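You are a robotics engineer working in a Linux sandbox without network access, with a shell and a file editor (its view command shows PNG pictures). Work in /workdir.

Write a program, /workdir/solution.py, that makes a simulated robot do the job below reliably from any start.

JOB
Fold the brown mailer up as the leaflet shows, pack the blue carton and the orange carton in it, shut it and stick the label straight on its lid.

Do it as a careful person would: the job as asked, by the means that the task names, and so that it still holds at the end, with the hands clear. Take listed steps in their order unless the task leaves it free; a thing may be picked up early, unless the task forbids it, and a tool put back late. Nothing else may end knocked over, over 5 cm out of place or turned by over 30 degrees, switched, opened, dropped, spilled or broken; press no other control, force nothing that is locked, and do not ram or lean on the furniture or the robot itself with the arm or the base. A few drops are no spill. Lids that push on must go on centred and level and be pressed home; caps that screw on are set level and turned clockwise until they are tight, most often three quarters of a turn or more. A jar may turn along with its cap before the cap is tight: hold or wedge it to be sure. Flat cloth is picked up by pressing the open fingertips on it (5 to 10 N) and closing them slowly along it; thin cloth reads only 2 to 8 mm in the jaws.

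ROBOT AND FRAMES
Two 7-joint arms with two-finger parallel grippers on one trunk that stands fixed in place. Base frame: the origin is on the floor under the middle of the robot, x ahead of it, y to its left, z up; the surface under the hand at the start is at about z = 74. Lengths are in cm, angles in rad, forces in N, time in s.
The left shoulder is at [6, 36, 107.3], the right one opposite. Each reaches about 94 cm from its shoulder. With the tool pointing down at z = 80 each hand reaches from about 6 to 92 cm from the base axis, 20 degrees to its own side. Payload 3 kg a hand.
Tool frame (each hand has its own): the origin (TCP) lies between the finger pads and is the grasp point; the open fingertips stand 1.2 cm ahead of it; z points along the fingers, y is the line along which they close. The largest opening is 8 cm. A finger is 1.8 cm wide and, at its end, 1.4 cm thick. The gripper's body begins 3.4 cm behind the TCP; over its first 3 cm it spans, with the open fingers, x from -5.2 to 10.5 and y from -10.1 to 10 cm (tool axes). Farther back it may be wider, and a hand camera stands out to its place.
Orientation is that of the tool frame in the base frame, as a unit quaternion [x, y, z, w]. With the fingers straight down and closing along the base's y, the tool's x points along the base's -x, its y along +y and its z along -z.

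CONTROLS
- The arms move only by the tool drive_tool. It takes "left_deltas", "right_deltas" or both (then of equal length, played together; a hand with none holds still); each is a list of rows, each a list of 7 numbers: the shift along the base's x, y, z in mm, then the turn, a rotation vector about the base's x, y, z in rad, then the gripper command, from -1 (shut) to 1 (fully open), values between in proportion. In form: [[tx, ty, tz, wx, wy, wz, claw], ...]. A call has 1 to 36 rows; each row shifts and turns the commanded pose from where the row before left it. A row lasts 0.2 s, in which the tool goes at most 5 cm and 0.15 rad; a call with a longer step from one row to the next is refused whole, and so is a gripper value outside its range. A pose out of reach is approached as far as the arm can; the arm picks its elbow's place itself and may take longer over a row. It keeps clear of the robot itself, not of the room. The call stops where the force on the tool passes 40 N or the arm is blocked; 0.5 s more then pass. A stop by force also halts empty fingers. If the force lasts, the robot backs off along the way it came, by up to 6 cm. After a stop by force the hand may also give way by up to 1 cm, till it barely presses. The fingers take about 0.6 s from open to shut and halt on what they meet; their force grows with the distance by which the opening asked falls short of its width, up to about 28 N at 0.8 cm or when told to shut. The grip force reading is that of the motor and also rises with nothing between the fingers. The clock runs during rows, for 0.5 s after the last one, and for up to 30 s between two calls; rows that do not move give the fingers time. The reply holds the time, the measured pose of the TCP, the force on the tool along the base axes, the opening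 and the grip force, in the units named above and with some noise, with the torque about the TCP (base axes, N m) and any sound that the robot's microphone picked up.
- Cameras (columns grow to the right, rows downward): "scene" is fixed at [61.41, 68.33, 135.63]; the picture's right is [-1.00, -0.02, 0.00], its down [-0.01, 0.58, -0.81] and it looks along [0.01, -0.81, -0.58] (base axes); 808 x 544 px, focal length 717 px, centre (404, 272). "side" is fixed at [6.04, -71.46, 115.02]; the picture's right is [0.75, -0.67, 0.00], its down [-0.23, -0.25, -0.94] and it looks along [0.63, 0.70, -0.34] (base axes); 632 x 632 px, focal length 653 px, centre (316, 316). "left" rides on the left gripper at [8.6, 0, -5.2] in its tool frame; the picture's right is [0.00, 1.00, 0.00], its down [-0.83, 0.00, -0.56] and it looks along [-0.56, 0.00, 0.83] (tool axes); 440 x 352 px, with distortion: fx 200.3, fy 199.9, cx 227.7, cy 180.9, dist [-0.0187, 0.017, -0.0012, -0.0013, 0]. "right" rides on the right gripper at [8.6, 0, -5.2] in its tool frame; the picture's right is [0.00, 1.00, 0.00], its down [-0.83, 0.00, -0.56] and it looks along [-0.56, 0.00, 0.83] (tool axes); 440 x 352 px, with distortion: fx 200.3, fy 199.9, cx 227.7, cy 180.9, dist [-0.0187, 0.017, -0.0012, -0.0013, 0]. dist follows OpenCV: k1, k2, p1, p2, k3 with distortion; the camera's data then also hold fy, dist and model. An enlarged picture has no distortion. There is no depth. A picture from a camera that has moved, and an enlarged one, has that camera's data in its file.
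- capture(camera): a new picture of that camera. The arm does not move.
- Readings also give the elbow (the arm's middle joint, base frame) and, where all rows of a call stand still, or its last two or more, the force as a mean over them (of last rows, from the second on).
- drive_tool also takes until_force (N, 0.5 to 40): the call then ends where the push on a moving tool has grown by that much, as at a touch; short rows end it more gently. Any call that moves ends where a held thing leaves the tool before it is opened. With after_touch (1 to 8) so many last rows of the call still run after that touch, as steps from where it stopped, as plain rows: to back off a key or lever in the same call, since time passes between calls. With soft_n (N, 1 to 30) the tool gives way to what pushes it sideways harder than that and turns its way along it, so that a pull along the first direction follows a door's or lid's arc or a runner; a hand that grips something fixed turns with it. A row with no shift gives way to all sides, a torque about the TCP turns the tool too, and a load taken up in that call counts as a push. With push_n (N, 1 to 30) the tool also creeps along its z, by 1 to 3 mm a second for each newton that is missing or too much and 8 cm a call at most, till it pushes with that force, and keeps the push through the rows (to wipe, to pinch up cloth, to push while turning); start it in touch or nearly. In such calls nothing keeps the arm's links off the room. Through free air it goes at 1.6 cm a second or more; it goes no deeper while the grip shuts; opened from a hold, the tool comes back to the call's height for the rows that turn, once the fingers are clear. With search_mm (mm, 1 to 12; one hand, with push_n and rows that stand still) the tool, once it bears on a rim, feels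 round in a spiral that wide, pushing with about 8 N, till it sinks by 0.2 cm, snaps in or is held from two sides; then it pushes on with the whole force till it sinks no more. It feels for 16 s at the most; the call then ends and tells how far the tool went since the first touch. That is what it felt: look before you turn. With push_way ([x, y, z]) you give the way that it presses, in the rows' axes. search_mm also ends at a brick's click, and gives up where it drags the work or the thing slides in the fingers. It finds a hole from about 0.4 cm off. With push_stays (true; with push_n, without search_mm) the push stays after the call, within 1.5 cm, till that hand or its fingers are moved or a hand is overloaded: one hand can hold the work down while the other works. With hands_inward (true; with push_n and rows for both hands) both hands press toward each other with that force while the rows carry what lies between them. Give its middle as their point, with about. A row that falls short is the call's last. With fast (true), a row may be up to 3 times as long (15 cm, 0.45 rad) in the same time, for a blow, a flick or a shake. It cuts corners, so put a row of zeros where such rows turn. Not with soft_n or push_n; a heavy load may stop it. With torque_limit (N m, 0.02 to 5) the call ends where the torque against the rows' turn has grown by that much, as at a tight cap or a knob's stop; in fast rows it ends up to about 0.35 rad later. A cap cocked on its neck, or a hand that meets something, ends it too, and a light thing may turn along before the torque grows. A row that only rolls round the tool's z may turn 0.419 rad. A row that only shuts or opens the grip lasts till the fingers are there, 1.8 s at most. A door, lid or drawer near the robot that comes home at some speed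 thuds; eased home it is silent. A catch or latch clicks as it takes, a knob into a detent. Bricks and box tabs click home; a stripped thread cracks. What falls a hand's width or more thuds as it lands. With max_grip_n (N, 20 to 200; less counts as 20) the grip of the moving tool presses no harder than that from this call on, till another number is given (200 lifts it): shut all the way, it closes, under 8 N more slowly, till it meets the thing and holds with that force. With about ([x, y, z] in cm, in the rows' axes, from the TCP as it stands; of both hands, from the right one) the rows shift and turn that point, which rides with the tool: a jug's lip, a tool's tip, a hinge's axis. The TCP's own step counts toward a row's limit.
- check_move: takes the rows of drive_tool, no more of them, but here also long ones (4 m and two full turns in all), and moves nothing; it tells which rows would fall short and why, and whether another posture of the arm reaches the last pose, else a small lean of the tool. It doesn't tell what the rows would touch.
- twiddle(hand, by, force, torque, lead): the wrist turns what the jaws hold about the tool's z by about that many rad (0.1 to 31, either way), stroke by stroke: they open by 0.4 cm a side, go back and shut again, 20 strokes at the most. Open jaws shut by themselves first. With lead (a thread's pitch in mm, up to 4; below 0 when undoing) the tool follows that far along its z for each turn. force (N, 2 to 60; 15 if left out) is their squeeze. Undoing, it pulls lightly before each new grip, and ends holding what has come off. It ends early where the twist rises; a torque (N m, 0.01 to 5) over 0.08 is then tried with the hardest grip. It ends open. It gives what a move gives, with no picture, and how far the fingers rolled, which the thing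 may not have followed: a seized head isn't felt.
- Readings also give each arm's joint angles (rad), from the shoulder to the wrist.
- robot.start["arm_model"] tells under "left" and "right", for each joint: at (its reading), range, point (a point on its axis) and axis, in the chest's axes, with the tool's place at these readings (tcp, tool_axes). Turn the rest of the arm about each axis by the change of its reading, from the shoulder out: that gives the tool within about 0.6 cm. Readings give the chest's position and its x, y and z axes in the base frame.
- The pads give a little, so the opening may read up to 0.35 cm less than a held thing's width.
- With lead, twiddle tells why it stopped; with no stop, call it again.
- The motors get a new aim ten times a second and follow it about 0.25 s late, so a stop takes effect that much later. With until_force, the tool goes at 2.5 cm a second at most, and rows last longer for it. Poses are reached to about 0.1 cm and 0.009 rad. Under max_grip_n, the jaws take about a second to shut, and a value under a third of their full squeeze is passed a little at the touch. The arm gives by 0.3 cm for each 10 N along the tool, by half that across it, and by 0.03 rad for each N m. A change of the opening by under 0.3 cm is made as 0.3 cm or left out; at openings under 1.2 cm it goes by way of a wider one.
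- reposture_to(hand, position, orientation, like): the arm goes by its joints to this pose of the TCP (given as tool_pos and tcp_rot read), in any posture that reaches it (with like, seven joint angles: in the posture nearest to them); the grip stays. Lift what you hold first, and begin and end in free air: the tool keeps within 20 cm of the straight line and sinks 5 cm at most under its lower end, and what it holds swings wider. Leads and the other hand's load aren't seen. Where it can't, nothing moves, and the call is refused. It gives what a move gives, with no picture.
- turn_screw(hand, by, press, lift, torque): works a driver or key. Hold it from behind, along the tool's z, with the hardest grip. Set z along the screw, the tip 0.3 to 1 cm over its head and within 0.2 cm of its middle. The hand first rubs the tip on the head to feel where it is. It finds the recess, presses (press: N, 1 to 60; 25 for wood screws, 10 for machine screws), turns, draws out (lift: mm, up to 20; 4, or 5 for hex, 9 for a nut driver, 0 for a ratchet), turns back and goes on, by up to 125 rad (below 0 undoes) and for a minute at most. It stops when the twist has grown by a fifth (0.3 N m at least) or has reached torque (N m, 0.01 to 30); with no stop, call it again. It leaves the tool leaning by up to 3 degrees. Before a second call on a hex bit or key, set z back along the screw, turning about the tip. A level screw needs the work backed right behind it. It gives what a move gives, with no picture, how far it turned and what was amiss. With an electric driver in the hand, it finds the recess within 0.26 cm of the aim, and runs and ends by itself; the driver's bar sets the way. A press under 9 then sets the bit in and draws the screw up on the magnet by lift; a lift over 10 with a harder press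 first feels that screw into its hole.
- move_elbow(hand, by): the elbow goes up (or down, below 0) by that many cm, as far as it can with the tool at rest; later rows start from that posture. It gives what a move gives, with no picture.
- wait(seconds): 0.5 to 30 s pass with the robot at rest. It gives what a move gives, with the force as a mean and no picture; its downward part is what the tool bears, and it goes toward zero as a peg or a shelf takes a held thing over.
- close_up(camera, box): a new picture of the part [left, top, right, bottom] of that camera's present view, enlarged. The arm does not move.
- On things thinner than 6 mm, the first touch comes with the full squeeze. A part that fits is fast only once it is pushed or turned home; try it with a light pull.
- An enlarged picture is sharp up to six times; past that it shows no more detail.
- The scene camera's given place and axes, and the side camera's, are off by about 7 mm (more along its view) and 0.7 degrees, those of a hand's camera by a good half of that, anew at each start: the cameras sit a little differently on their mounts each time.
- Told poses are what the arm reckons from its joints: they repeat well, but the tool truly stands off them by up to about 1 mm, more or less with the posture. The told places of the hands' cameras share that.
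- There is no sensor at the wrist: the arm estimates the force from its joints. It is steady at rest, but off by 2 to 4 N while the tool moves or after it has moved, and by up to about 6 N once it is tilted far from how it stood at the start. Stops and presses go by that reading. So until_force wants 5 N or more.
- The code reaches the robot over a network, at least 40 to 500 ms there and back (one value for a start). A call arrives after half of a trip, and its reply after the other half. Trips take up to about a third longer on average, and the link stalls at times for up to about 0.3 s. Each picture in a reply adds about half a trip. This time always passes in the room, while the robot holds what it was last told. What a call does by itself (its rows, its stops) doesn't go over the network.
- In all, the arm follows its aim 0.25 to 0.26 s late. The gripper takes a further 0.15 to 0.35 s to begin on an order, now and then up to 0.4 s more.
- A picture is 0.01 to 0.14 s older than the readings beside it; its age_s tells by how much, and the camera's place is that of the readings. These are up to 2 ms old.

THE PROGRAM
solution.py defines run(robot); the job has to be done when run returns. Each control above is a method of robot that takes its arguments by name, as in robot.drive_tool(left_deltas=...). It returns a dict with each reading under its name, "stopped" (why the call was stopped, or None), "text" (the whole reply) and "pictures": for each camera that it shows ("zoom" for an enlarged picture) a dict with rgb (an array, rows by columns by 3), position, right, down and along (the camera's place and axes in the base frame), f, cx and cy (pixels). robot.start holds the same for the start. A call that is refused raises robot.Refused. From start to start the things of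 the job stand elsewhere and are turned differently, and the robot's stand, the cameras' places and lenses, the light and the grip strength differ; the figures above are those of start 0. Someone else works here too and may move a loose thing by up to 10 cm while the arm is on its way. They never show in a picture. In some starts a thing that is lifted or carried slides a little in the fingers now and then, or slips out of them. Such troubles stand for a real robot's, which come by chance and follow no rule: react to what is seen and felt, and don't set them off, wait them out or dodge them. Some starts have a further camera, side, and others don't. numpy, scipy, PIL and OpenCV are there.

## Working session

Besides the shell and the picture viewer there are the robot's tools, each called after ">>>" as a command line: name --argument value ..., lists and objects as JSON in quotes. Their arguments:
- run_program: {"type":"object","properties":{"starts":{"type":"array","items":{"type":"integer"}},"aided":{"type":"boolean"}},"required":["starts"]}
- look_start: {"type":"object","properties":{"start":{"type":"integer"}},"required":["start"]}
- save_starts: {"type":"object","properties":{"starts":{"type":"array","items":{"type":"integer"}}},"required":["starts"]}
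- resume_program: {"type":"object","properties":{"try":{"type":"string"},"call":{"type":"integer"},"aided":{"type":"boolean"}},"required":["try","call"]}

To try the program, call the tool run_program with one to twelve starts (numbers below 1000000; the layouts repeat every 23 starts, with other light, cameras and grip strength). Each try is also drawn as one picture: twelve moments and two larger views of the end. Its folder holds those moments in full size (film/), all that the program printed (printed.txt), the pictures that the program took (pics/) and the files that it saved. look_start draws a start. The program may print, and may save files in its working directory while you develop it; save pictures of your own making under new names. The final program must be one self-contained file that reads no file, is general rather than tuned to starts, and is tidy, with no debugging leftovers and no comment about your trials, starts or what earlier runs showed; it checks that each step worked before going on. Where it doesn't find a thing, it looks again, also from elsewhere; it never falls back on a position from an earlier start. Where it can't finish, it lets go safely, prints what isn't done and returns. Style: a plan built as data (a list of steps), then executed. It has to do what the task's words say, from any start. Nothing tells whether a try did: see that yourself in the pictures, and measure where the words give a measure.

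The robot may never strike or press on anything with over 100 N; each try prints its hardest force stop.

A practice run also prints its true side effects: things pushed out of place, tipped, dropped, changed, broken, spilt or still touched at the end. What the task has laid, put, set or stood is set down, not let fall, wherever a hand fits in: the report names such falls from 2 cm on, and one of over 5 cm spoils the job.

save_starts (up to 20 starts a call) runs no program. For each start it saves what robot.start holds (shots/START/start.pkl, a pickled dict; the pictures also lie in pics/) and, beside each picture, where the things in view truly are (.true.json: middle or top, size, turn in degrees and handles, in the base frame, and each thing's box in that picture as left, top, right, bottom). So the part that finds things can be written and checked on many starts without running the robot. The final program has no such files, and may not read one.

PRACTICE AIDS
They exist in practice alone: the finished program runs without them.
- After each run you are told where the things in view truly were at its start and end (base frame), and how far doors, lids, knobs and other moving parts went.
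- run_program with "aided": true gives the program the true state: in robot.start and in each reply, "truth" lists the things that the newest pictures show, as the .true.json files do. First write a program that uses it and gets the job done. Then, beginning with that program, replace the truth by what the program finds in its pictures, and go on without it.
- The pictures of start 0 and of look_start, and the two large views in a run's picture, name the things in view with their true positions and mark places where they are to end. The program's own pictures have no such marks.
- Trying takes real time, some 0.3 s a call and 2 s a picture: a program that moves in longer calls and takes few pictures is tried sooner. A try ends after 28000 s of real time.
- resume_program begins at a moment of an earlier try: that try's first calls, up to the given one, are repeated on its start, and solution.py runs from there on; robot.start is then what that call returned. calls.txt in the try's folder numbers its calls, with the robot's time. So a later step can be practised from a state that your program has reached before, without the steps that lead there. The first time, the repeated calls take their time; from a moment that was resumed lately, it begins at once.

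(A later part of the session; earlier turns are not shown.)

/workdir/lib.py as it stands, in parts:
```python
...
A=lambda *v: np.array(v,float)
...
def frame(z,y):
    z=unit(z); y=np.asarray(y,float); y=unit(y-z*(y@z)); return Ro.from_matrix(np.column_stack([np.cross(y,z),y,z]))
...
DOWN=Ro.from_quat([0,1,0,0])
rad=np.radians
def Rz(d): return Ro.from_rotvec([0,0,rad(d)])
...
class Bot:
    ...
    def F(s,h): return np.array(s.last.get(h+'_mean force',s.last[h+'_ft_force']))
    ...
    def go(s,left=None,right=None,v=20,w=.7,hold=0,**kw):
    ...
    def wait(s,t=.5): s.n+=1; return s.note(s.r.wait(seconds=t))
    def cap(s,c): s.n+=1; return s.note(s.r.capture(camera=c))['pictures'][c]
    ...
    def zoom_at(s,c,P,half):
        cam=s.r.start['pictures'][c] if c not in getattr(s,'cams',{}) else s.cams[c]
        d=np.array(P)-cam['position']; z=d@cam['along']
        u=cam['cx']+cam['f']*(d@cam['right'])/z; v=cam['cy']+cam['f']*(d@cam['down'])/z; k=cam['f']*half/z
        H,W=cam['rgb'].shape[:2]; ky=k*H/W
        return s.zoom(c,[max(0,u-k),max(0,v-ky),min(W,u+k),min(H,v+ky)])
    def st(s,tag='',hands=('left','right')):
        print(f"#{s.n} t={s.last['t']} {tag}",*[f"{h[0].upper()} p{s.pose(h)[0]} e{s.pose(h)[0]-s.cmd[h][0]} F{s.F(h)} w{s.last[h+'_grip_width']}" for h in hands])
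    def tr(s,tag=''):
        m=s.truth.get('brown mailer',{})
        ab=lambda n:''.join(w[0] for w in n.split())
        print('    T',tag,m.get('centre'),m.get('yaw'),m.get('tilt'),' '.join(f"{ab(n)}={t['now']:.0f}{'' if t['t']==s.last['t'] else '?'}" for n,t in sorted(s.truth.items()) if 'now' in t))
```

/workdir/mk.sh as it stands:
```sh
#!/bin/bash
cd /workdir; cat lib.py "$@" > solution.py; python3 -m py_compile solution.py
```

```bash
cd /workdir; ls runs/005_start0/pics | grep png | tr '\n' ' '; cat > ortho.py <<'EOF'
import json,numpy as np,cv2
from PIL import Image
def load(p):
    c=json.load(open(p+'.json')); c={k:(np.array(v) if isinstance(v,list) else v) for k,v in c.items()}
    c['rgb']=np.array(Image.open(p+'.png').convert('RGB')); return c
def proj(c,P):
    d=P-c['position']; z=d@c['along']; x=d@c['right']/z; y=d@c['down']/z
    if 'dist' in c:
        k1,k2,p1,p2,k3=c['dist']; r=x*x+y*y; k=1+k1*r+k2*r*r+k3*r**3
        x,y=x*k+2*p1*x*y+p2*(r+2*x*x), y*k+p1*(r+2*y*y)+2*p2*x*y
    return np.stack([c['cx']+c['f']*x,c['cy']+c.get('fy',c['f'])*y],-1)
def ortho(c,O,ex,ey,xr,yr,s,grid=1,off=0.5):
    xs=np.arange(xr[0],xr[1],1/s)+.5/s; ys=np.arange(yr[1],yr[0],-1/s)-.5/s
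    X,Y=np.meshgrid(xs,ys); P=O+X[...,None]*ex+Y[...,None]*ey
    uv=(proj(c,P)-off).astype(np.float32)
    im=cv2.remap(c['rgb'],uv[...,0],uv[...,1],cv2.INTER_CUBIC)
    H,W=c['rgb'].shape[:2]
    ok=(uv[...,0]>1)&(uv[...,0]<W-2)&(uv[...,1]>1)&(uv[...,1]<H-2)
    return im,ok
def grid(im,xr,yr,s,g=1,lab=2):
    o=im.copy()
    for x in np.arange(np.ceil(xr[0]),xr[1],g):
        u=int(round((x-xr[0])*s)); cv2.line(o,(u,0),(u,im.shape[0]),(255,0,0) if x%5==0 else (255,255,0),1)
    for y in np.arange(np.ceil(yr[0]),yr[1],g):
        v=int(round((yr[1]-y)*s)); cv2.line(o,(0,v),(im.shape[1],v),(255,0,0) if y%5==0 else (255,255,0),1)
    im=cv2.addWeighted(im,.7,o,.3,0)
    for x in np.arange(np.ceil(xr[0]),xr[1],1):
        if x%lab==0: cv2.putText(im,str(int(x)),(int((x-xr[0])*s)-5,12),0,.4,(255,0,255),1)
    for y in np.arange(np.ceil(yr[0]),yr[1],1):
        if y%lab==0: cv2.putText(im,str(int(y)),(0,int((yr[1]-y)*s)+4),0,.4,(255,0,255),1)
    return im
EOF
python3 - <<'EOF'
from ortho import *
import glob
d='runs/005_start0/pics/'
a=np.radians(-157.3); ex=np.array([np.cos(a),np.sin(a),0]); ey=np.array([-np.sin(a),np.cos(a),0])
xr,yr,s=(-22,22),(-12,28),28
acc=0;w=0
for i in range(3,8):
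    im,ok=ortho(load(d+f'{i:03d}_zoom'),np.array([59.4,-3.4,74.3]),ex,ey,xr,yr,s)
    acc=acc+im*ok[...,None].astype(float); w=w+ok[...,None]
im=(acc/np.maximum(w,1)).astype(np.uint8)
Image.fromarray(im).save('v/blank_raw.png')
Image.fromarray(grid(im,xr,yr,s)).save('v/blank.png')
c=load(d+'000_side'); P=c['position']+c['along']*52+c['down']*2
fs=sorted(glob.glob(d+'*_zoom.png'))[5:]
ims=[]
for f,(h,dz) in zip(fs,[(15,8),(7,1.5),(4.5,1.5),(15,8),(4.5,1.5)]):
    xr,yr,s=(-h,h),(dz-h,dz+h),280/h
    im,_=ortho(load(f[:-4]),P,c['right'],-c['down'],xr,yr,s); ims.append(grid(im,xr,yr,s,lab=2 if h>8 else 1)[:560,:560])
ims.append(ims[0]*0)
Image.fromarray(np.vstack([np.hstack(ims[:3]),np.hstack(ims[3:])])).save('v/hand.png')
EOF
```

```text
000_left.png 000_right.png 000_scene.png 000_side.png 002_left.png 003_zoom.png 004_zoom.png 005_zoom.png 006_zoom.png 007_zoom.png 011_zoom.png 012_zoom.png 015_zoom.png 017_zoom.png 018_zoom.png 
```

View /workdir/v/blank.png

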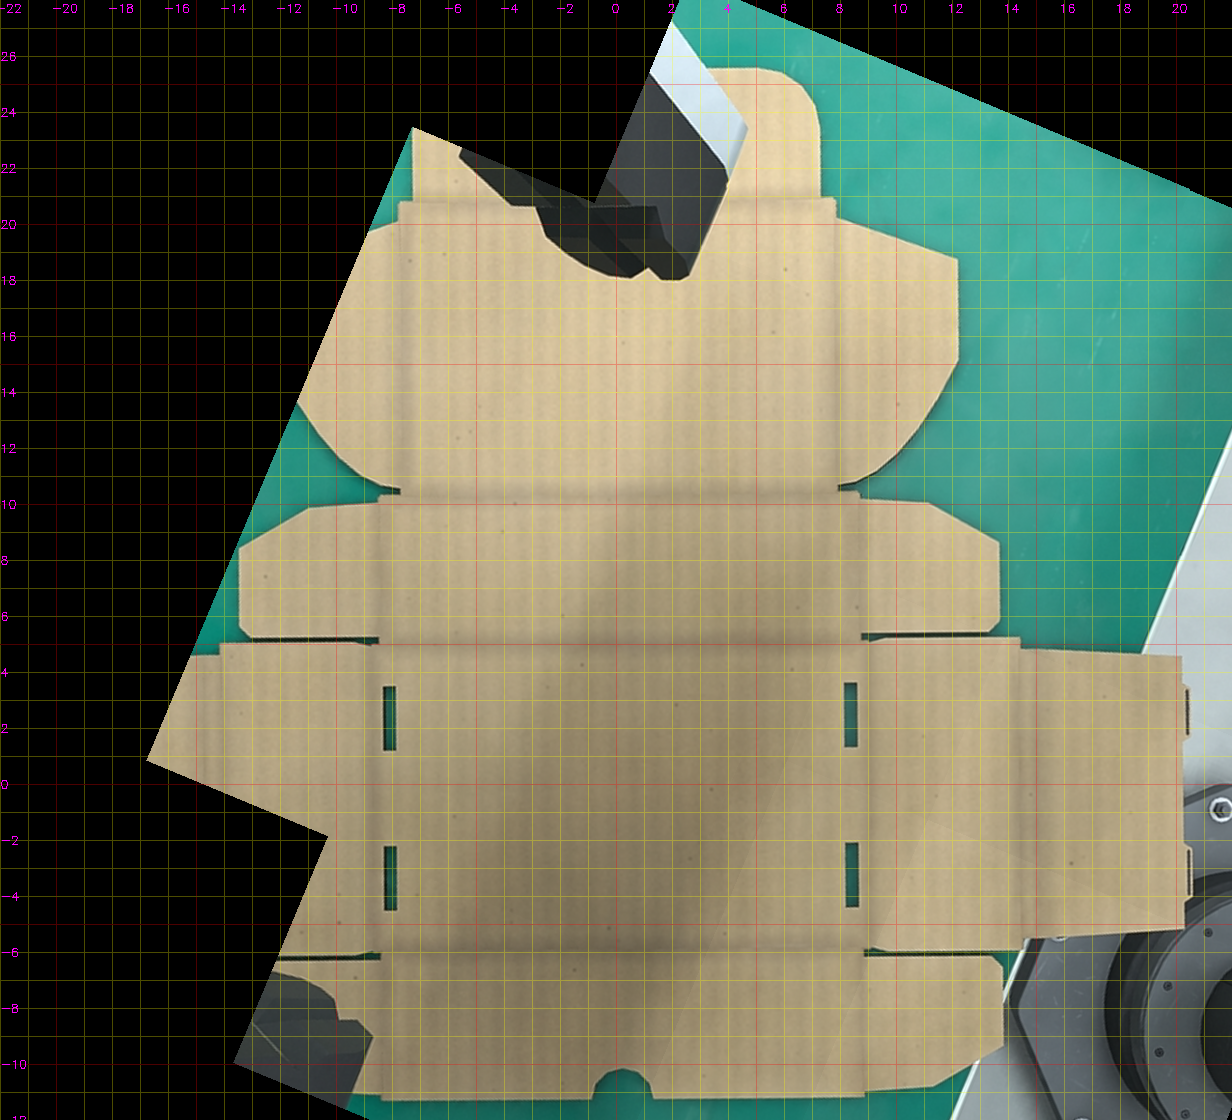

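View /workdir/v/hand.png

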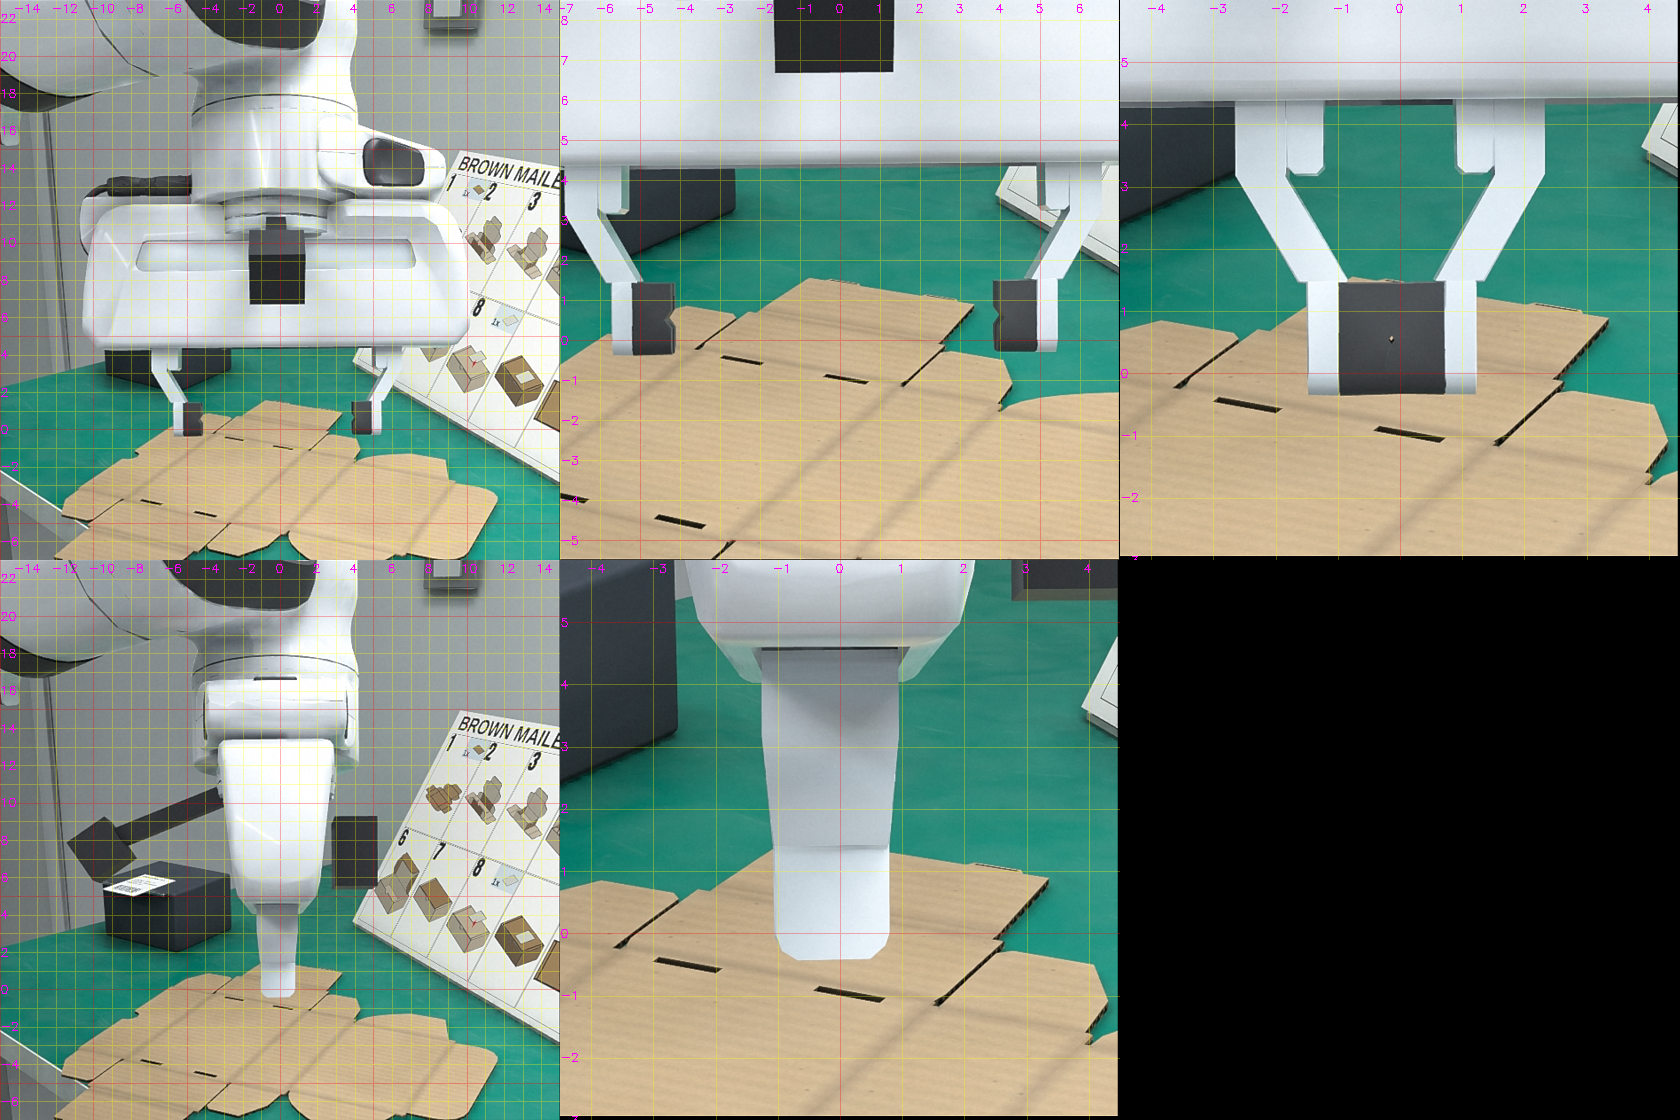

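```bash
cd /workdir
cat >> lib.py <<'EOF'
class Box:
    def __init__(s,c,yaw): s.c=A(c[0],c[1],74.0); s.yaw=yaw; s.R=Rz(yaw)
    def P(s,*p): return s.c+s.R.apply(np.array(p[0] if len(p)==1 else p,float))
    def V(s,*p): return s.R.apply(np.array(p[0] if len(p)==1 else p,float))
def truebox(b):
    m=b.truth['brown mailer']; return Box(m['centre'],m['yaw'])
def at(P,R,tool): return np.array(P)-R.apply(np.array(tool,float))
EOF
cat > e2.py <<'EOF'
def run(robot):
    b=Bot(robot); B=truebox(b)
    b.go(left=([50,35,105],DOWN))
    u=B.V(0,-1,0); ax=np.cross(u,[0,0,1])   # +angle about ax raises the flap
    R0=frame([0,0,-1],u)
    print(R0.as_matrix())
    def pose(a,w,press,d):
        R=Ro.from_rotvec(ax*rad(a))*R0
        return at(B.P(4,-5.42+d,0.3-press),R,[0,-(w/2+1.35),1.2]),R,w
    p=pose(-2,7,-3,2.5); b.go(right=p); b.go(right=pose(-2,7,-.3,2.5)); b.st(hands=['right'])
    b.go(right=pose(-2,7,.3,2.5),v=2,hold=2); b.st(hands=['right'])
    b.go(right=pose(-2,6,.3,2.5),hold=4); b.st(hands=['right']); b.zoom_at('side',B.P(0,-5,2),12); b.tr()
    for a,w in((3,5.7),(8,5.4),(15,5.1),(25,4.8),(35,4.4)):
        b.go(right=pose(a,w,.3,2.5),w=.2,hold=2); b.st(a,hands=['right']); print(b.last['right_grasp_force']); b.zoom_at('side',B.P(0,-5,2),12); b.tr()
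    b.go(right=pose(35,8,.3,2.5),hold=3); b.tr()
    b.go(right=pose(35,8,-5,2.5),hold=3);b.zoom_at('side',B.P(0,-5,2),12); b.tr()
    b.wait(5); b.tr()
EOF
./mk.sh e2.py
cat > mon.py <<'EOF'
import sys,glob
from PIL import Image,ImageDraw
# mon.py run [from] [to] [cols] [width] [filter]
d=sorted(glob.glob(f'runs/{int(sys.argv[1]):03d}_*'))[0]
a=[int(x) for x in sys.argv[2:6]]+[0,9999,4,420][len(sys.argv[2:6]):]
flt=sys.argv[6] if len(sys.argv)>6 else ''
fs=[f for f in sorted(glob.glob(d+'/pics/*.png'),key=lambda f:int(f.split('/')[-1].split('_')[0])) if max(1,a[0])<=int(f.split('/')[-1].split('_')[0])<=a[1] and flt in f]
W=a[3]; ims=[]
for f in fs:
    im=Image.open(f).convert('RGB'); im=im.resize((W,int(W*im.height/im.width)),Image.LANCZOS); ImageDraw.Draw(im).text((3,3),f.split('/')[-1][:-4],fill=(255,0,255)); ims.append(im)
H=max(i.height for i in ims); C=a[2]
M=Image.new('RGB',(W*min(C,len(ims)),H*((len(ims)+C-1)//C)))
for i,im in enumerate(ims): M.paste(im,((i%C)*W,(i//C)*H))
M.save('v/a.png'); print(M.size,len(ims))
EOF
```

```text
(no output)
```

>>> run_program --starts '[2]' --aided true

```text
start 2: the program ran to its end; ended at 33 s after 20 calls; force stops 0; side effects: none; picture: runs/006_start2/film.png
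truly, at the start (base frame, cm): brown mailer middle [58.9, -1.4, 74.1], turned -84.0 degrees; blue carton middle [77.7, -18.1, 75.1], turned 65.0 degrees; brown mailer inside top [59.3, -1.3, 74.3], turned -84.0 degrees; orange carton middle [58.6, -36.2, 75.1], turned 85.0 degrees; label middle [63.8, 31.1, 81.5], turned -115.0 degrees; brown mailer right front ear middle [52.2, -13.0, 74.1], turned to -0.0 degrees (shut 90.0, open 0.0); brown mailer right inner wall middle [60.7, -18.7, 74.1], turned to 0.0 degrees (shut 90.0, open 0.0); brown mailer right wall top middle [60.4, -15.8, 74.1], turned to 0.0 degrees (shut 90.0, open 0.0); brown mailer right outer wall middle [60.1, -12.8, 74.1], turned to -0.0 degrees (shut 90.0, open 0.0); label feeder middle [67.9, 29.1, 77.7], turned -115.0 degrees; brown mailer front wall middle [50.9, -2.2, 74.1], turned to 0.0 degrees (shut 90.0, open 0.0); brown mailer right back ear middle [67.9, -11.3, 74.1], turned to 0.0 degrees (shut 90.0, open 0.0); brown mailer left inner wall middle [57.0, 15.9, 74.1], turned to 0.0 degrees (shut 90.0, open 0.0); brown mailer back wall middle [66.9, -0.5, 74.1], turned to -0.0 degrees (shut 90.0, open 0.0); brown mailer left wall top middle [57.3, 13.0, 74.1], turned to 0.0 degrees (shut 90.0, open 0.0); brown mailer left back ear middle [65.6, 10.3, 74.1], turned to 0.0 degrees (shut 90.0, open 0.0)
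truly, at the end (base frame, cm): brown mailer middle [59.6, -1.2, 74.2], turned -83.0 degrees; blue carton middle [77.7, -18.1, 75.1], turned 65.0 degrees; brown mailer inside top [60.0, -1.2, 74.3], turned -83.0 degrees; orange carton middle [58.6, -36.2, 75.1], turned 85.0 degrees; label middle [63.8, 31.1, 81.5], turned -115.0 degrees; brown mailer front wall middle [51.6, -2.1, 74.2], turned to 1.1 degrees (shut 90.0, open 0.0); brown mailer right front ear middle [53.0, -12.9, 74.2], turned to 0.0 degrees (shut 90.0, open 0.0); brown mailer right outer wall middle [60.9, -12.7, 74.2], turned to 0.1 degrees (shut 90.0, open 0.0); brown mailer right wall top middle [61.3, -15.6, 74.2], turned to -0.0 degrees (shut 90.0, open 0.0); brown mailer left front ear middle [50.5, 8.6, 74.2], turned to 0.0 degrees (shut 90.0, open 0.0); brown mailer right inner wall middle [61.6, -18.5, 74.2], turned to -0.0 degrees (shut 90.0, open 0.0); brown mailer back wall middle [67.6, -0.3, 74.2], turned to -0.0 degrees (shut 90.0, open 0.0); brown mailer right back ear middle [68.7, -11.1, 74.2], turned to 0.0 degrees (shut 90.0, open 0.0); brown mailer left outer wall middle [58.3, 10.2, 74.2], turned to 0.2 degrees (shut 90.0, open 0.0); brown mailer left wall top middle [57.9, 13.2, 74.2], turned to 0.0 degrees (shut 90.0, open 0.0); brown mailer left back ear middle [66.2, 10.4, 74.2], turned to 0.2 degrees (shut 90.0, open 0.0)
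truly, parts that move: brown mailer right front ear turns from 90 (shut) to 0 (open) degrees: -0 at the start, -0 to -0 on the way, 0 at the end; brown mailer right inner wall turns from 90 (shut) to 0 (open) degrees: 0 at the start, 0 to 0 on the way, -0 at the end; brown mailer right wall top turns from 90 (shut) to 0 (open) degrees: 0 at the start, 0 to 0 on the way, -0 at the end; brown mailer right outer wall turns from 90 (shut) to 0 (open) degrees: -0 at the start, -0 to 0.1 on the way, 0.1 at the end; brown mailer front wall turns from 90 (shut) to 0 (open) degrees: 0 at the start, 0 to 1.1 on the way, 1.1 at the end; brown mailer right back ear turns from 90 (shut) to 0 (open) degrees: 0 at the start, 0 to 0 on the way, 0 at the end; brown mailer left inner wall turns from 90 (shut) to 0 (open) degrees: 0 at the start, 0 to 0 on the way, 0 at the end; brown mailer back wall turns from 90 (shut) to 0 (open) degrees: -0 at the start, -0 to -0 on the way, -0 at the end
[[ 0.1  -0.99  0.  ]
 [-0.99 -0.1  -0.  ]
 [ 0.    0.   -1.  ]]
#3 t=5.8  R p[51.51 -6.17 75.67] e[-0.04  0.02  0.04] F[-0.9  0.   1.1] w7.0
#4 t=7.4  R p[51.54 -6.19 75.43] e[-0.01  0.    0.4 ] F[-3.74 -3.36 11.2 ] w6.95
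#5 t=9.3  R p[51.96 -6.14 75.43] e[-0.09  0.    0.38] F[-5.5  -2.04 11.3 ] w5.98
    T  [59.1, -1.3, 74.1] -84.0 0 bw=0 fw=0 lbe=0 lfe=0 liw=0? low=0 lwt=0 rbe=0 rfe=0 riw=-0 rlw=0? row=0 rwt=-0
#7 t=11.6 3 R p[52.3 -6.1 75.7] e[-0.01  0.02  0.28] F[-5.67 -0.58  5.66] w5.58
0.1
    T  [59.4, -1.3, 74.1] -84.0 0 bw=-0 fw=1 lbe=0 lfe=0 liw=0? low=0 lwt=0 rbe=0 rfe=0 riw=-0 rlw=0? row=0 rwt=-0
#9 t=14.4 8 R p[52.55 -6.05 76.02] e[-0.04  0.04  0.27] F[-4.29 -0.25  6.88] w5.36
0.1
    T  [59.4, -1.3, 74.1] -84.0 0 bw=-0 fw=1 lbe=0 lfe=0 liw=0? low=0 lwt=0 rbe=0 rfe=0 riw=-0 rlw=0? row=0 rwt=-0
#11 t=16.9 15 R p[52.97 -6.04 76.41] e[-0.01  0.    0.24] F[-4.47  0.1   7.89] w4.93
0.1
    T  [59.4, -1.3, 74.1] -84.0 0 bw=-0 fw=1 lbe=0 lfe=0 liw=0? low=0 lwt=0 rbe=0 rfe=0 riw=-0 rlw=0? row=0 rwt=-0
#13 t=19.6 25 R p[53.44 -5.97 76.95] e[-0.1   0.02  0.28] F[-7.45 -0.8   8.85] w4.85
0.1
    T  [59.4, -1.3, 74.1] -84.0 0 bw=-0 fw=1 lbe=0 lfe=0 liw=0? low=0 lwt=0 rbe=0 rfe=0 riw=-0 rlw=0? row=0 rwt=-0
#15 t=22.4 35 R p[54.19 -5.95 77.28] e[-0.02 -0.03  0.26] F[-2.61  1.66  7.55] w4.18
0.1
    T  [59.4, -1.3, 74.1] -84.0 0 bw=-0 fw=1 lbe=0 lfe=0 liw=0? low=0 lwt=0 rbe=0 rfe=0 riw=-0 rlw=0? row=0 rwt=-0
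    T  [59.6, -1.2, 74.1] -83.0 0 bw=0 fw=1 lbe=0 lfe=0 liw=0? low=0 lwt=0 rbe=0 rfe=0 riw=-0 rlw=0? row=0 rwt=-0
    T  [59.6, -1.2, 74.2] -83.0 0 bw=-0 fw=1 lbe=0 lfe=0 liw=0? low=0 lwt=0 rbe=0 rfe=0 riw=-0 rlw=0? row=0 rwt=-0
    T  [59.6, -1.2, 74.2] -83.0 0 bw=-0 fw=1 lbe=0 lfe=0 liw=0? low=0 lwt=0 rbe=0 rfe=0 riw=-0 rlw=0? row=0 rwt=-0
```

```bash
cd /workdir; python3 mon.py 6 0 999 4 450
```

```text
(1800, 900) 7
```

View /workdir/v/a.png

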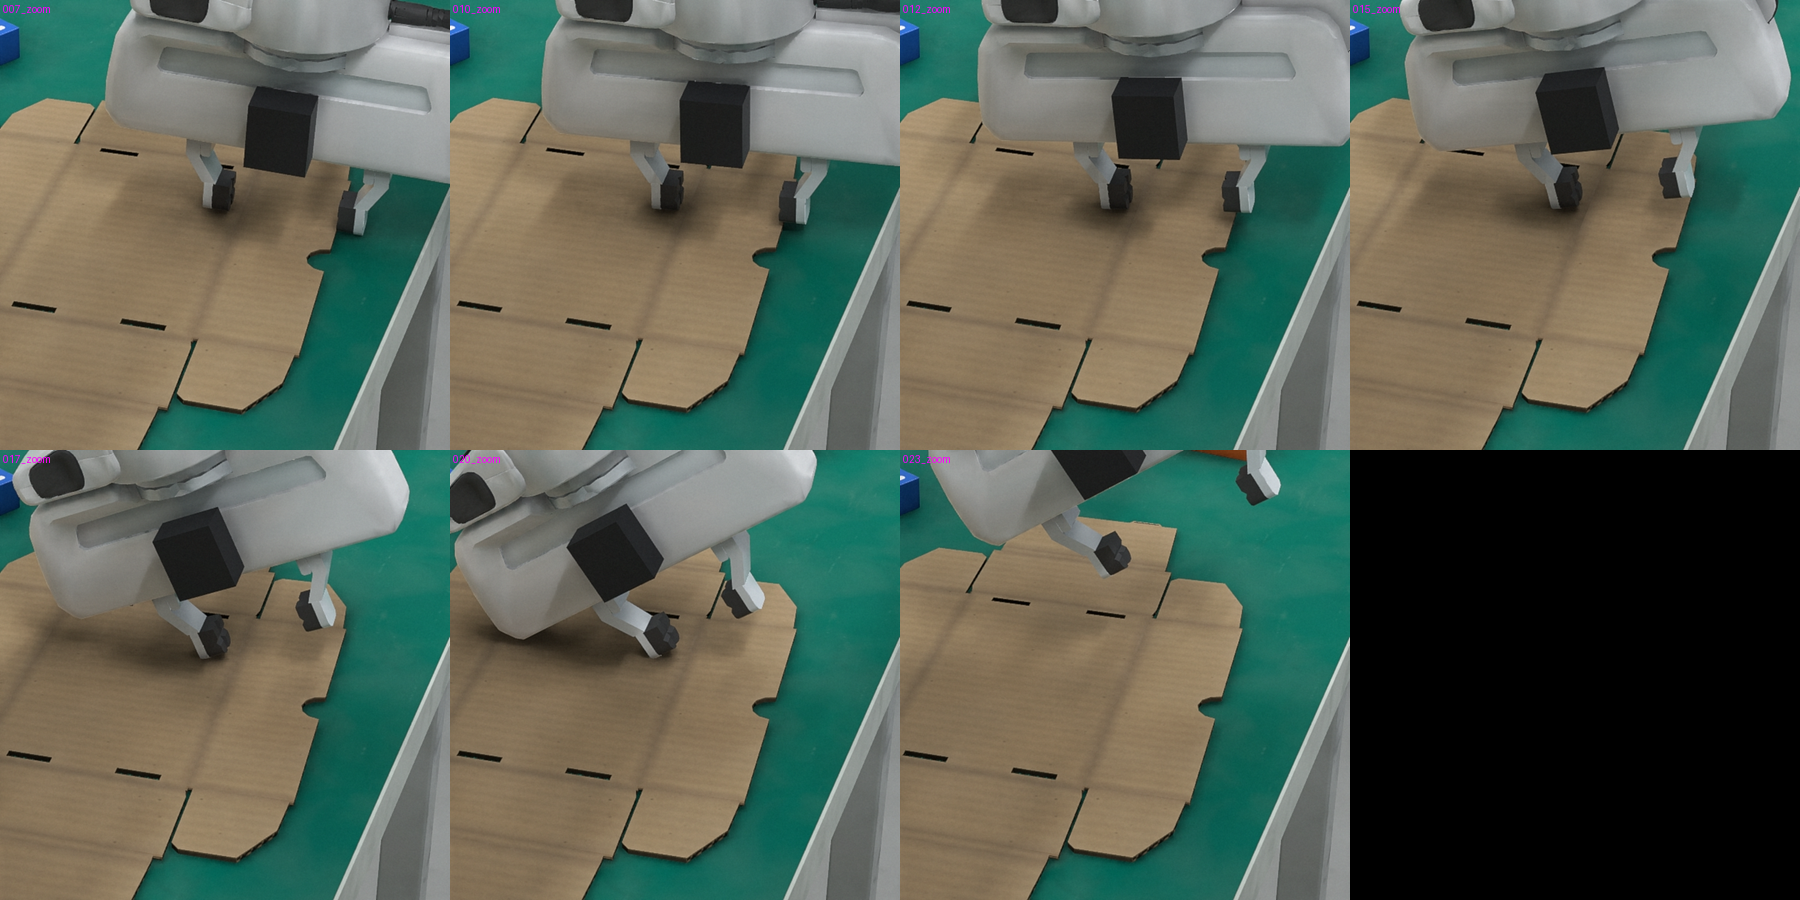

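```bash
cd /workdir; cat > e3.py <<'EOF'
def run(robot):
    b=Bot(robot); B=truebox(b)
    RL=frame(B.V(.5,0,-.866),B.V(0,-1,0))
    print(RL.as_matrix())
    def lp(z): return at(B.P(-7,1,z),RL,[0.6*np.sign(-RL.as_matrix()[2,0]),0,1.2]),RL,5
    u=B.V(0,-1,0); ax=np.cross(u,[0,0,1])
    R0=frame([0,0,-1],u)
    b.go(left=lp(4),right=(B.P(6,-8,8),R0,8)); b.go(left=lp(-.4),v=4,hold=2); b.st(); b.cap('side'); b.tr()
    def fw(): return b.truth['front wall']['now']
    def trial(name,R,tool,w,depth,z0,slope):
        B=truebox(b)
        def p(y,z): return at(B.P(6,y,z),R,tool),R,w
        b.go(right=p(-11.4,2)); b.go(right=p(-11.4,z0),v=5,hold=2); F0=b.F('right'); b.st(name,['right'])
        b.go(right=p(-10.7+depth,z0),v=2,hold=2); out=[(fw(),b.F('right').round(0).tolist())]
        for dz in (.15,.3,.6,1.0,1.6,2.4):
            b.go(right=p(-10.7+depth+slope*dz+5.3-math.sqrt(5.3**2-dz**2),z0+dz),v=1.5); out.append((fw(),b.F('right').round(0).tolist()))
            if dz>.5 and fw()<2.5: break
        print(out); b.zoom_at('side',B.P(3,-8,2),9); b.tr()
        b.go(right=p(-12,4)); b.tr()
        return fw()>6
    R=Ro.from_rotvec(ax*rad(4))*R0
    if trial('pad',R,[0,4,1.2],8,.4,0.1,0): return
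    if trial('pad deep',R,[0,4,1.2],8,.9,0.1,0.3): return
    R=Ro.from_rotvec(ax*rad(0))*R0
    if trial('back',R,[0,-1.35,1.2],0,.5,0.0,0): return
    R=Ro.from_rotvec(ax*rad(-25))*R0
    if trial('back corner',R,[0,-1.35,1.2],0,.5,0.3,0): return
EOF
./mk.sh e3.py
```

```text
(no output)
```

>>> run_program --starts '[2]' --aided true

```text
start 2: the program ran to its end; ended at 46 s after 35 calls; force stops 5, the hardest at 48 N; side effects: pk mailer is still touched; picture: runs/007_start2/film.png
truly, at the start (base frame, cm): brown mailer middle [58.9, -1.4, 74.1], turned -84.0 degrees; blue carton middle [77.7, -18.1, 75.1], turned 65.0 degrees; brown mailer inside top [59.3, -1.3, 74.3], turned -84.0 degrees; orange carton middle [58.6, -36.2, 75.1], turned 85.0 degrees; label middle [63.8, 31.1, 81.5], turned -115.0 degrees; brown mailer right front ear middle [52.2, -13.0, 74.1], turned to -0.0 degrees (shut 90.0, open 0.0); brown mailer right inner wall middle [60.7, -18.7, 74.1], turned to 0.0 degrees (shut 90.0, open 0.0); brown mailer right wall top middle [60.4, -15.8, 74.1], turned to 0.0 degrees (shut 90.0, open 0.0); brown mailer right outer wall middle [60.1, -12.8, 74.1], turned to -0.0 degrees (shut 90.0, open 0.0); label feeder middle [67.9, 29.1, 77.7], turned -115.0 degrees; brown mailer front wall middle [50.9, -2.2, 74.1], turned to 0.0 degrees (shut 90.0, open 0.0); brown mailer right back ear middle [67.9, -11.3, 74.1], turned to 0.0 degrees (shut 90.0, open 0.0); brown mailer left inner wall middle [57.0, 15.9, 74.1], turned to 0.0 degrees (shut 90.0, open 0.0); brown mailer back wall middle [66.9, -0.5, 74.1], turned to -0.0 degrees (shut 90.0, open 0.0); brown mailer left wall top middle [57.3, 13.0, 74.1], turned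 to 0.0 degrees (shut 90.0, open 0.0); brown mailer left back ear middle [65.6, 10.3, 74.1], turned to 0.0 degrees (shut 90.0, open 0.0)
truly, at the end (base frame, cm): brown mailer middle [59.3, -1.3, 74.1], turned -82.0 degrees; blue carton middle [77.7, -18.1, 75.1], turned 65.0 degrees; brown mailer inside top [59.7, -1.2, 74.3], turned -82.0 degrees; orange carton middle [58.6, -36.2, 75.1], turned 85.0 degrees; label middle [63.8, 31.1, 81.5], turned -115.0 degrees; brown mailer left outer wall middle [57.8, 10.1, 74.2], turned to 0.1 degrees (shut 90.0, open 0.0); brown mailer left wall top middle [57.4, 13.1, 74.2], turned to 0.0 degrees (shut 90.0, open 0.0); brown mailer left back ear middle [65.7, 10.5, 74.2], turned to 0.1 degrees (shut 90.0, open 0.0); brown mailer right front ear middle [52.9, -13.1, 74.2], turned to 0.0 degrees (shut 90.0, open 0.0); brown mailer front wall middle [51.3, -2.3, 74.2], turned to 0.8 degrees (shut 90.0, open 0.0); brown mailer left front ear middle [50.0, 8.4, 74.2], turned to 0.0 degrees (shut 90.0, open 0.0); brown mailer back wall middle [67.3, -0.2, 74.1], turned to -0.0 degrees (shut 90.0, open 0.0); brown mailer left inner wall middle [57.0, 16.0, 74.2], turned to -0.0 degrees (shut 90.0, open 0.0); brown mailer right outer wall middle [60.8, -12.7, 74.2], turned to 0.0 degrees (shut 90.0, open 0.0); brown mailer left lid wing middle [73.9, 10.4, 74.2], turned to 0.1 degrees (shut 90.0, open 0.0); brown mailer right wall top middle [61.2, -15.6, 74.2], turned to -0.0 degrees (shut 90.0, open 0.0)
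truly, parts that move: brown mailer right front ear turns from 90 (shut) to 0 (open) degrees: -0 at the start, -0 to -0 on the way, 0 at the end; brown mailer right inner wall turns from 90 (shut) to 0 (open) degrees: 0 at the start, 0 to 0 on the way, -0 at the end; brown mailer right wall top turns from 90 (shut) to 0 (open) degrees: 0 at the start, 0 to 0 on the way, -0 at the end; brown mailer right outer wall turns from 90 (shut) to 0 (open) degrees: -0 at the start, -0 to -0 on the way, 0 at the end; brown mailer front wall turns from 90 (shut) to 0 (open) degrees: 0 at the start, 0 to 0.8 on the way, 0.8 at the end; brown mailer right back ear turns from 90 (shut) to 0 (open) degrees: 0 at the start, 0 to 0 on the way, 0 at the end; brown mailer left inner wall turns from 90 (shut) to 0 (open) degrees: 0 at the start, 0 to 0 on the way, -0 at the end; brown mailer back wall turns from 90 (shut) to 0 (open) degrees: -0 at the start, -0 to -0 on the way, -0 at the end
0, [-19.0, -4.0, 22.0]), (0.0, [-16.0, -2.0, 18.0]), (0.0, [-14.0, -2.0, 14.0]), (0.0, [-9.0, -1.0, 8.0])]
    T  [58.9, -1.4, 74.1] -84.0 0 bw=0 fw=0 lbe=0 lfe=0 liw=-0 llw=0? low=0 lwt=-0 rbe=0? rfe=0 riw=-0 row=0 rwt=-0
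    T  [58.9, -1.4, 74.1] -84.0 0 bw=0 fw=0 lbe=0 lfe=0 liw=-0 llw=0? low=0 lwt=-0 rbe=0? rfe=0 riw=-0 row=0 rwt=-0
#13 t=18.5 pad deep R p[52.24 -8.02 75.72] e[-0.    0.11  0.7 ] F[-7.49 -4.97 21.25] w7.77
[(0.0, [-19.0, -4.0, 22.0]), (0.0, [-16.0, -3.0, 17.0]), (0.0, [-14.0, -2.0, 15.0]), (0.0, [-10.0, -1.0, 10.0])]
    T  [58.9, -1.4, 74.1] -84.0 0 bw=0 fw=0 lbe=0 lfe=0 liw=-0 llw=0? low=0 lwt=-0 rbe=0? rfe=0 riw=-0 row=0 rwt=-0
    T  [58.9, -1.4, 74.1] -84.0 0 bw=0 fw=0 lbe=0 lfe=0 liw=-0 llw=0? low=0 lwt=-0 rbe=0? rfe=0 riw=-0 row=0 rwt=-0
#21 t=29.0 back R p[46.79 -8.65 75.29] e[-0.06  0.05  0.09] F[-1.05 -0.39  1.95] w0.0
  STOP 30.4 stopped in row 3 (right hand): the force on the tool passed its limit at 40 N (the readings are from after the stop); the commanded pose is now the measured one
[(0.2, [-2.0, -1.0, 1.0]), (-0.0, [-4.0, -2.0, 4.0]), (0.0, [-1.0, -1.0, 0.0]), (0.8, [-1.0, -1.0, -1.0])]
    T  [59.3, -1.3, 74.1] -82.0 0 bw=-0 fw=1 lbe=0 lfe=0 liw=-0 llw=0 low=0 lwt=0 rbe=0? rfe=0 riw=-0? row=0 rwt=-0
    T  [59.3, -1.3, 74.1] -82.0 0 bw=-0 fw=1 lbe=0 lfe=0 liw=-0 llw=0 low=0 lwt=0 l=0 rbe=0? rfe=0 riw=-0? row=0 rwt=-0?
  STOP 38.5 stopped in row 3 (right hand): the force on the tool passed its limit at 40 N (the readings are from after the stop); the commanded pose is now the measured one
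#29 t=38.5 back corner R p[47.04 -9.01 75.77] e[0. 0. 0.] F[-1.5 -2.2  0.9] w0.0
  STOP 40.3 stopped in row 5 (right hand): the force on the tool passed its limit at 48 N (the readings are from after the stop); the commanded pose is now the measured one
  STOP 41.7 stopped in row 3 (right hand): the force on the tool passed its limit at 40 N (the readings are from after the stop); the commanded pose is now the measured one
  STOP 44.7 stopped in row 2 (right hand): the force on the tool passed its limit at 40 N (the readings are from after the stop); the commanded pose is now the measured one
[(0.8, [-1.0, -1.0, 0.0]), (0.8, [1.0, -2.0, 1.0]), (0.8, [-17.0, -12.0, 23.0]), (0.8, [-0.0, -2.0, 1.0])]
    T  [59.3, -1.3, 74.1] -82.0 0 bw=-0 fw=1 lbe=0 lfe=0 liw=-0 llw=0 low=0 lwt=0 l=0? rbe=0? rfe=0 riw=-0? row=0 rwt=-0
    T  [59.3, -1.3, 74.1] -82.0 0 bw=-0 fw=1 lbe=0 lfe=0 liw=-0 llw=0 low=0 lwt=0 l=0? rbe=0? rfe=0 riw=-0? row=0 rwt=-0
```

```bash
cd /workdir; head -12 runs/007_start2/printed.txt; python3 mon.py 7 0 999 3 520
```

```text
[[ 0.09 -0.99  0.05]
 [-0.86 -0.1  -0.5 ]
 [ 0.5  -0.   -0.87]]
#2 t=5.7  L p[59.24  5.79 75.77] e[0.09 0.04 0.83] F[-2.42  3.39 17.97] w5.03 R p[51.53 -8.12 81.97] e[-0.04  0.08 -0.03] F[-0.37 -0.94  1.7 ] w8.01
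    T  [58.9, -1.4, 74.1] -84.0 0 bw=0 fw=0 lbe=0 lfe=0 liw=-0 llw=0 low=0 lwt=-0 rbe=0? rfe=-0 riw=0? row=-0 rwt=-0
#5 t=9.1 pad R p[52.24 -8.04 75.7 ] e[-0.    0.09  0.68] F[-7.01 -2.48 18.72] w7.8
[(0.0, [-19.0, -4.0, 22.0]), (0.0, [-16.0, -2.0, 18.0]), (0.0, [-14.0, -2.0, 14.0]), (0.0, [-9.0, -1.0, 8.0])]
    T  [58.9, -1.4, 74.1] -84.0 0 bw=0 fw=0 lbe=0 lfe=0 liw=-0 llw=0? low=0 lwt=-0 rbe=0? rfe=0 riw=-0 row=0 rwt=-0
    T  [58.9, -1.4, 74.1] -84.0 0 bw=0 fw=0 lbe=0 lfe=0 liw=-0 llw=0? low=0 lwt=-0 rbe=0? rfe=0 riw=-0 row=0 rwt=-0
#13 t=18.5 pad deep R p[52.24 -8.02 75.72] e[-0.    0.11  0.7 ] F[-7.49 -4.97 21.25] w7.77
[(0.0, [-19.0, -4.0, 22.0]), (0.0, [-16.0, -3.0, 17.0]), (0.0, [-14.0, -2.0, 15.0]), (0.0, [-10.0, -1.0, 10.0])]
    T  [58.9, -1.4, 74.1] -84.0 0 bw=0 fw=0 lbe=0 lfe=0 liw=-0 llw=0? low=0 lwt=-0 rbe=0? rfe=0 riw=-0 row=0 rwt=-0
(1560, 1040) 5
```

View /workdir/v/a.png

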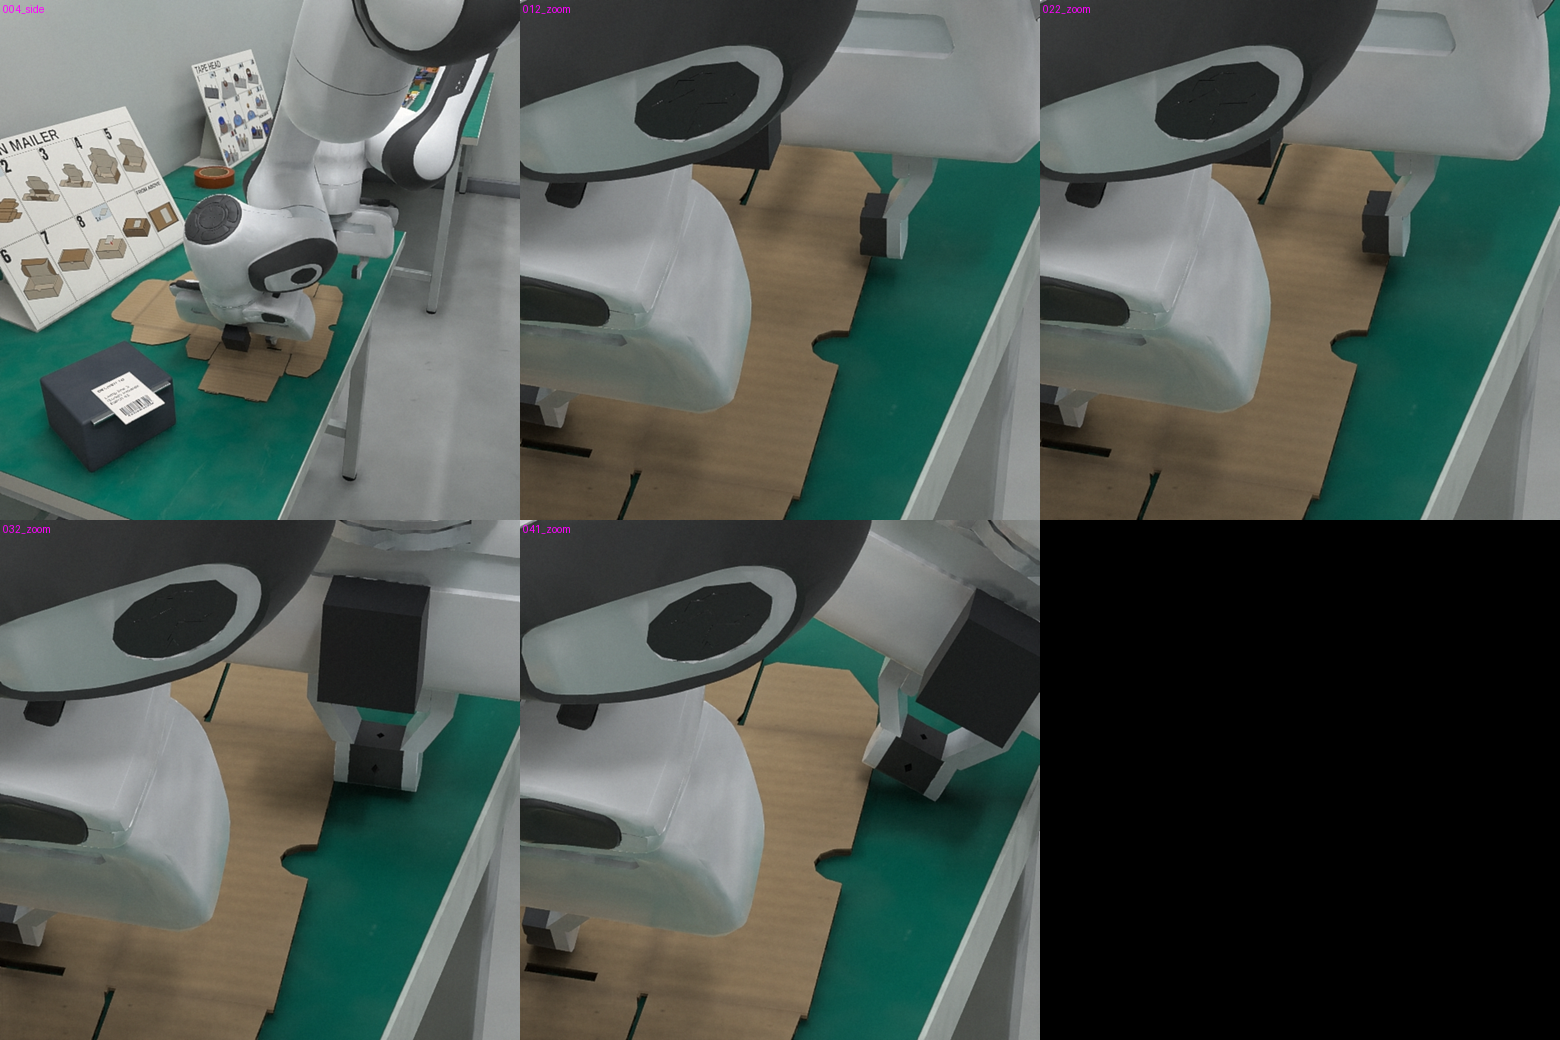

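```bash
cd /workdir; cat > e3.py <<'EOF'
def run(robot):
    b=Bot(robot); B=truebox(b)
    RL=frame(B.V(.5,0,-.866),B.V(0,-1,0))
    def lp(z): return at(B.P(-6,3,z),RL,[-0.6,0,1.2]),RL,5
    u=B.V(0,-1,0); ax=np.cross(u,[0,0,1])
    R0=frame([0,0,-1],u)
    b.go(left=lp(4),right=(B.P(5,-8,8),R0,8)); b.go(left=lp(-.6),v=4,hold=2); b.st(); b.cap('side'); b.tr()
    def fw(): return b.truth['front wall']['now']
    def trial(name,R,tool,w,N,z0,slope):
        B=truebox(b)
        def p(y,z): return at(B.P(4,y,z),R,tool),R,w
        b.go(right=p(-11.4,2)); b.go(right=p(-11.4,z0),v=5,hold=2); F0=b.F('right'); b.st(name,['right'])
        y=-10.8
        for i in range(10):
            b.go(right=p(y,z0),v=2,hold=2); f=(b.F('right')-F0)@u
            print('   ',round(y,2),b.F('right').round(0),fw(),end='')
            if f>N: break
            y+=.1
        out=[]
        for dz in (.1,.2,.35,.6,1.0,1.6,2.4):
            b.go(right=p(y+slope*dz+5.3-math.sqrt(5.3**2-dz**2),z0+dz),v=1.5); out.append((fw(),b.F('right').round(0).tolist()))
            if dz>.5 and fw()<2.5: break
        print('\n',out); b.zoom_at('side',B.P(3,-9,2),6); b.tr()
        b.go(right=p(-12,4)); b.tr()
        return fw()>6
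    R=Ro.from_rotvec(ax*rad(-4))*R0
    if trial('pad',R,[0,4,1.2],8,8,0.13,0): return
    if trial('pad deep',R,[0,4,1.2],8,18,0.13,0.2): return
    R=Ro.from_rotvec(ax*rad(0))*R0
    if trial('back',R,[0,-1.35,1.2],0,12,0.08,0): return
EOF
./mk.sh e3.py
```

```text
(no output)
```

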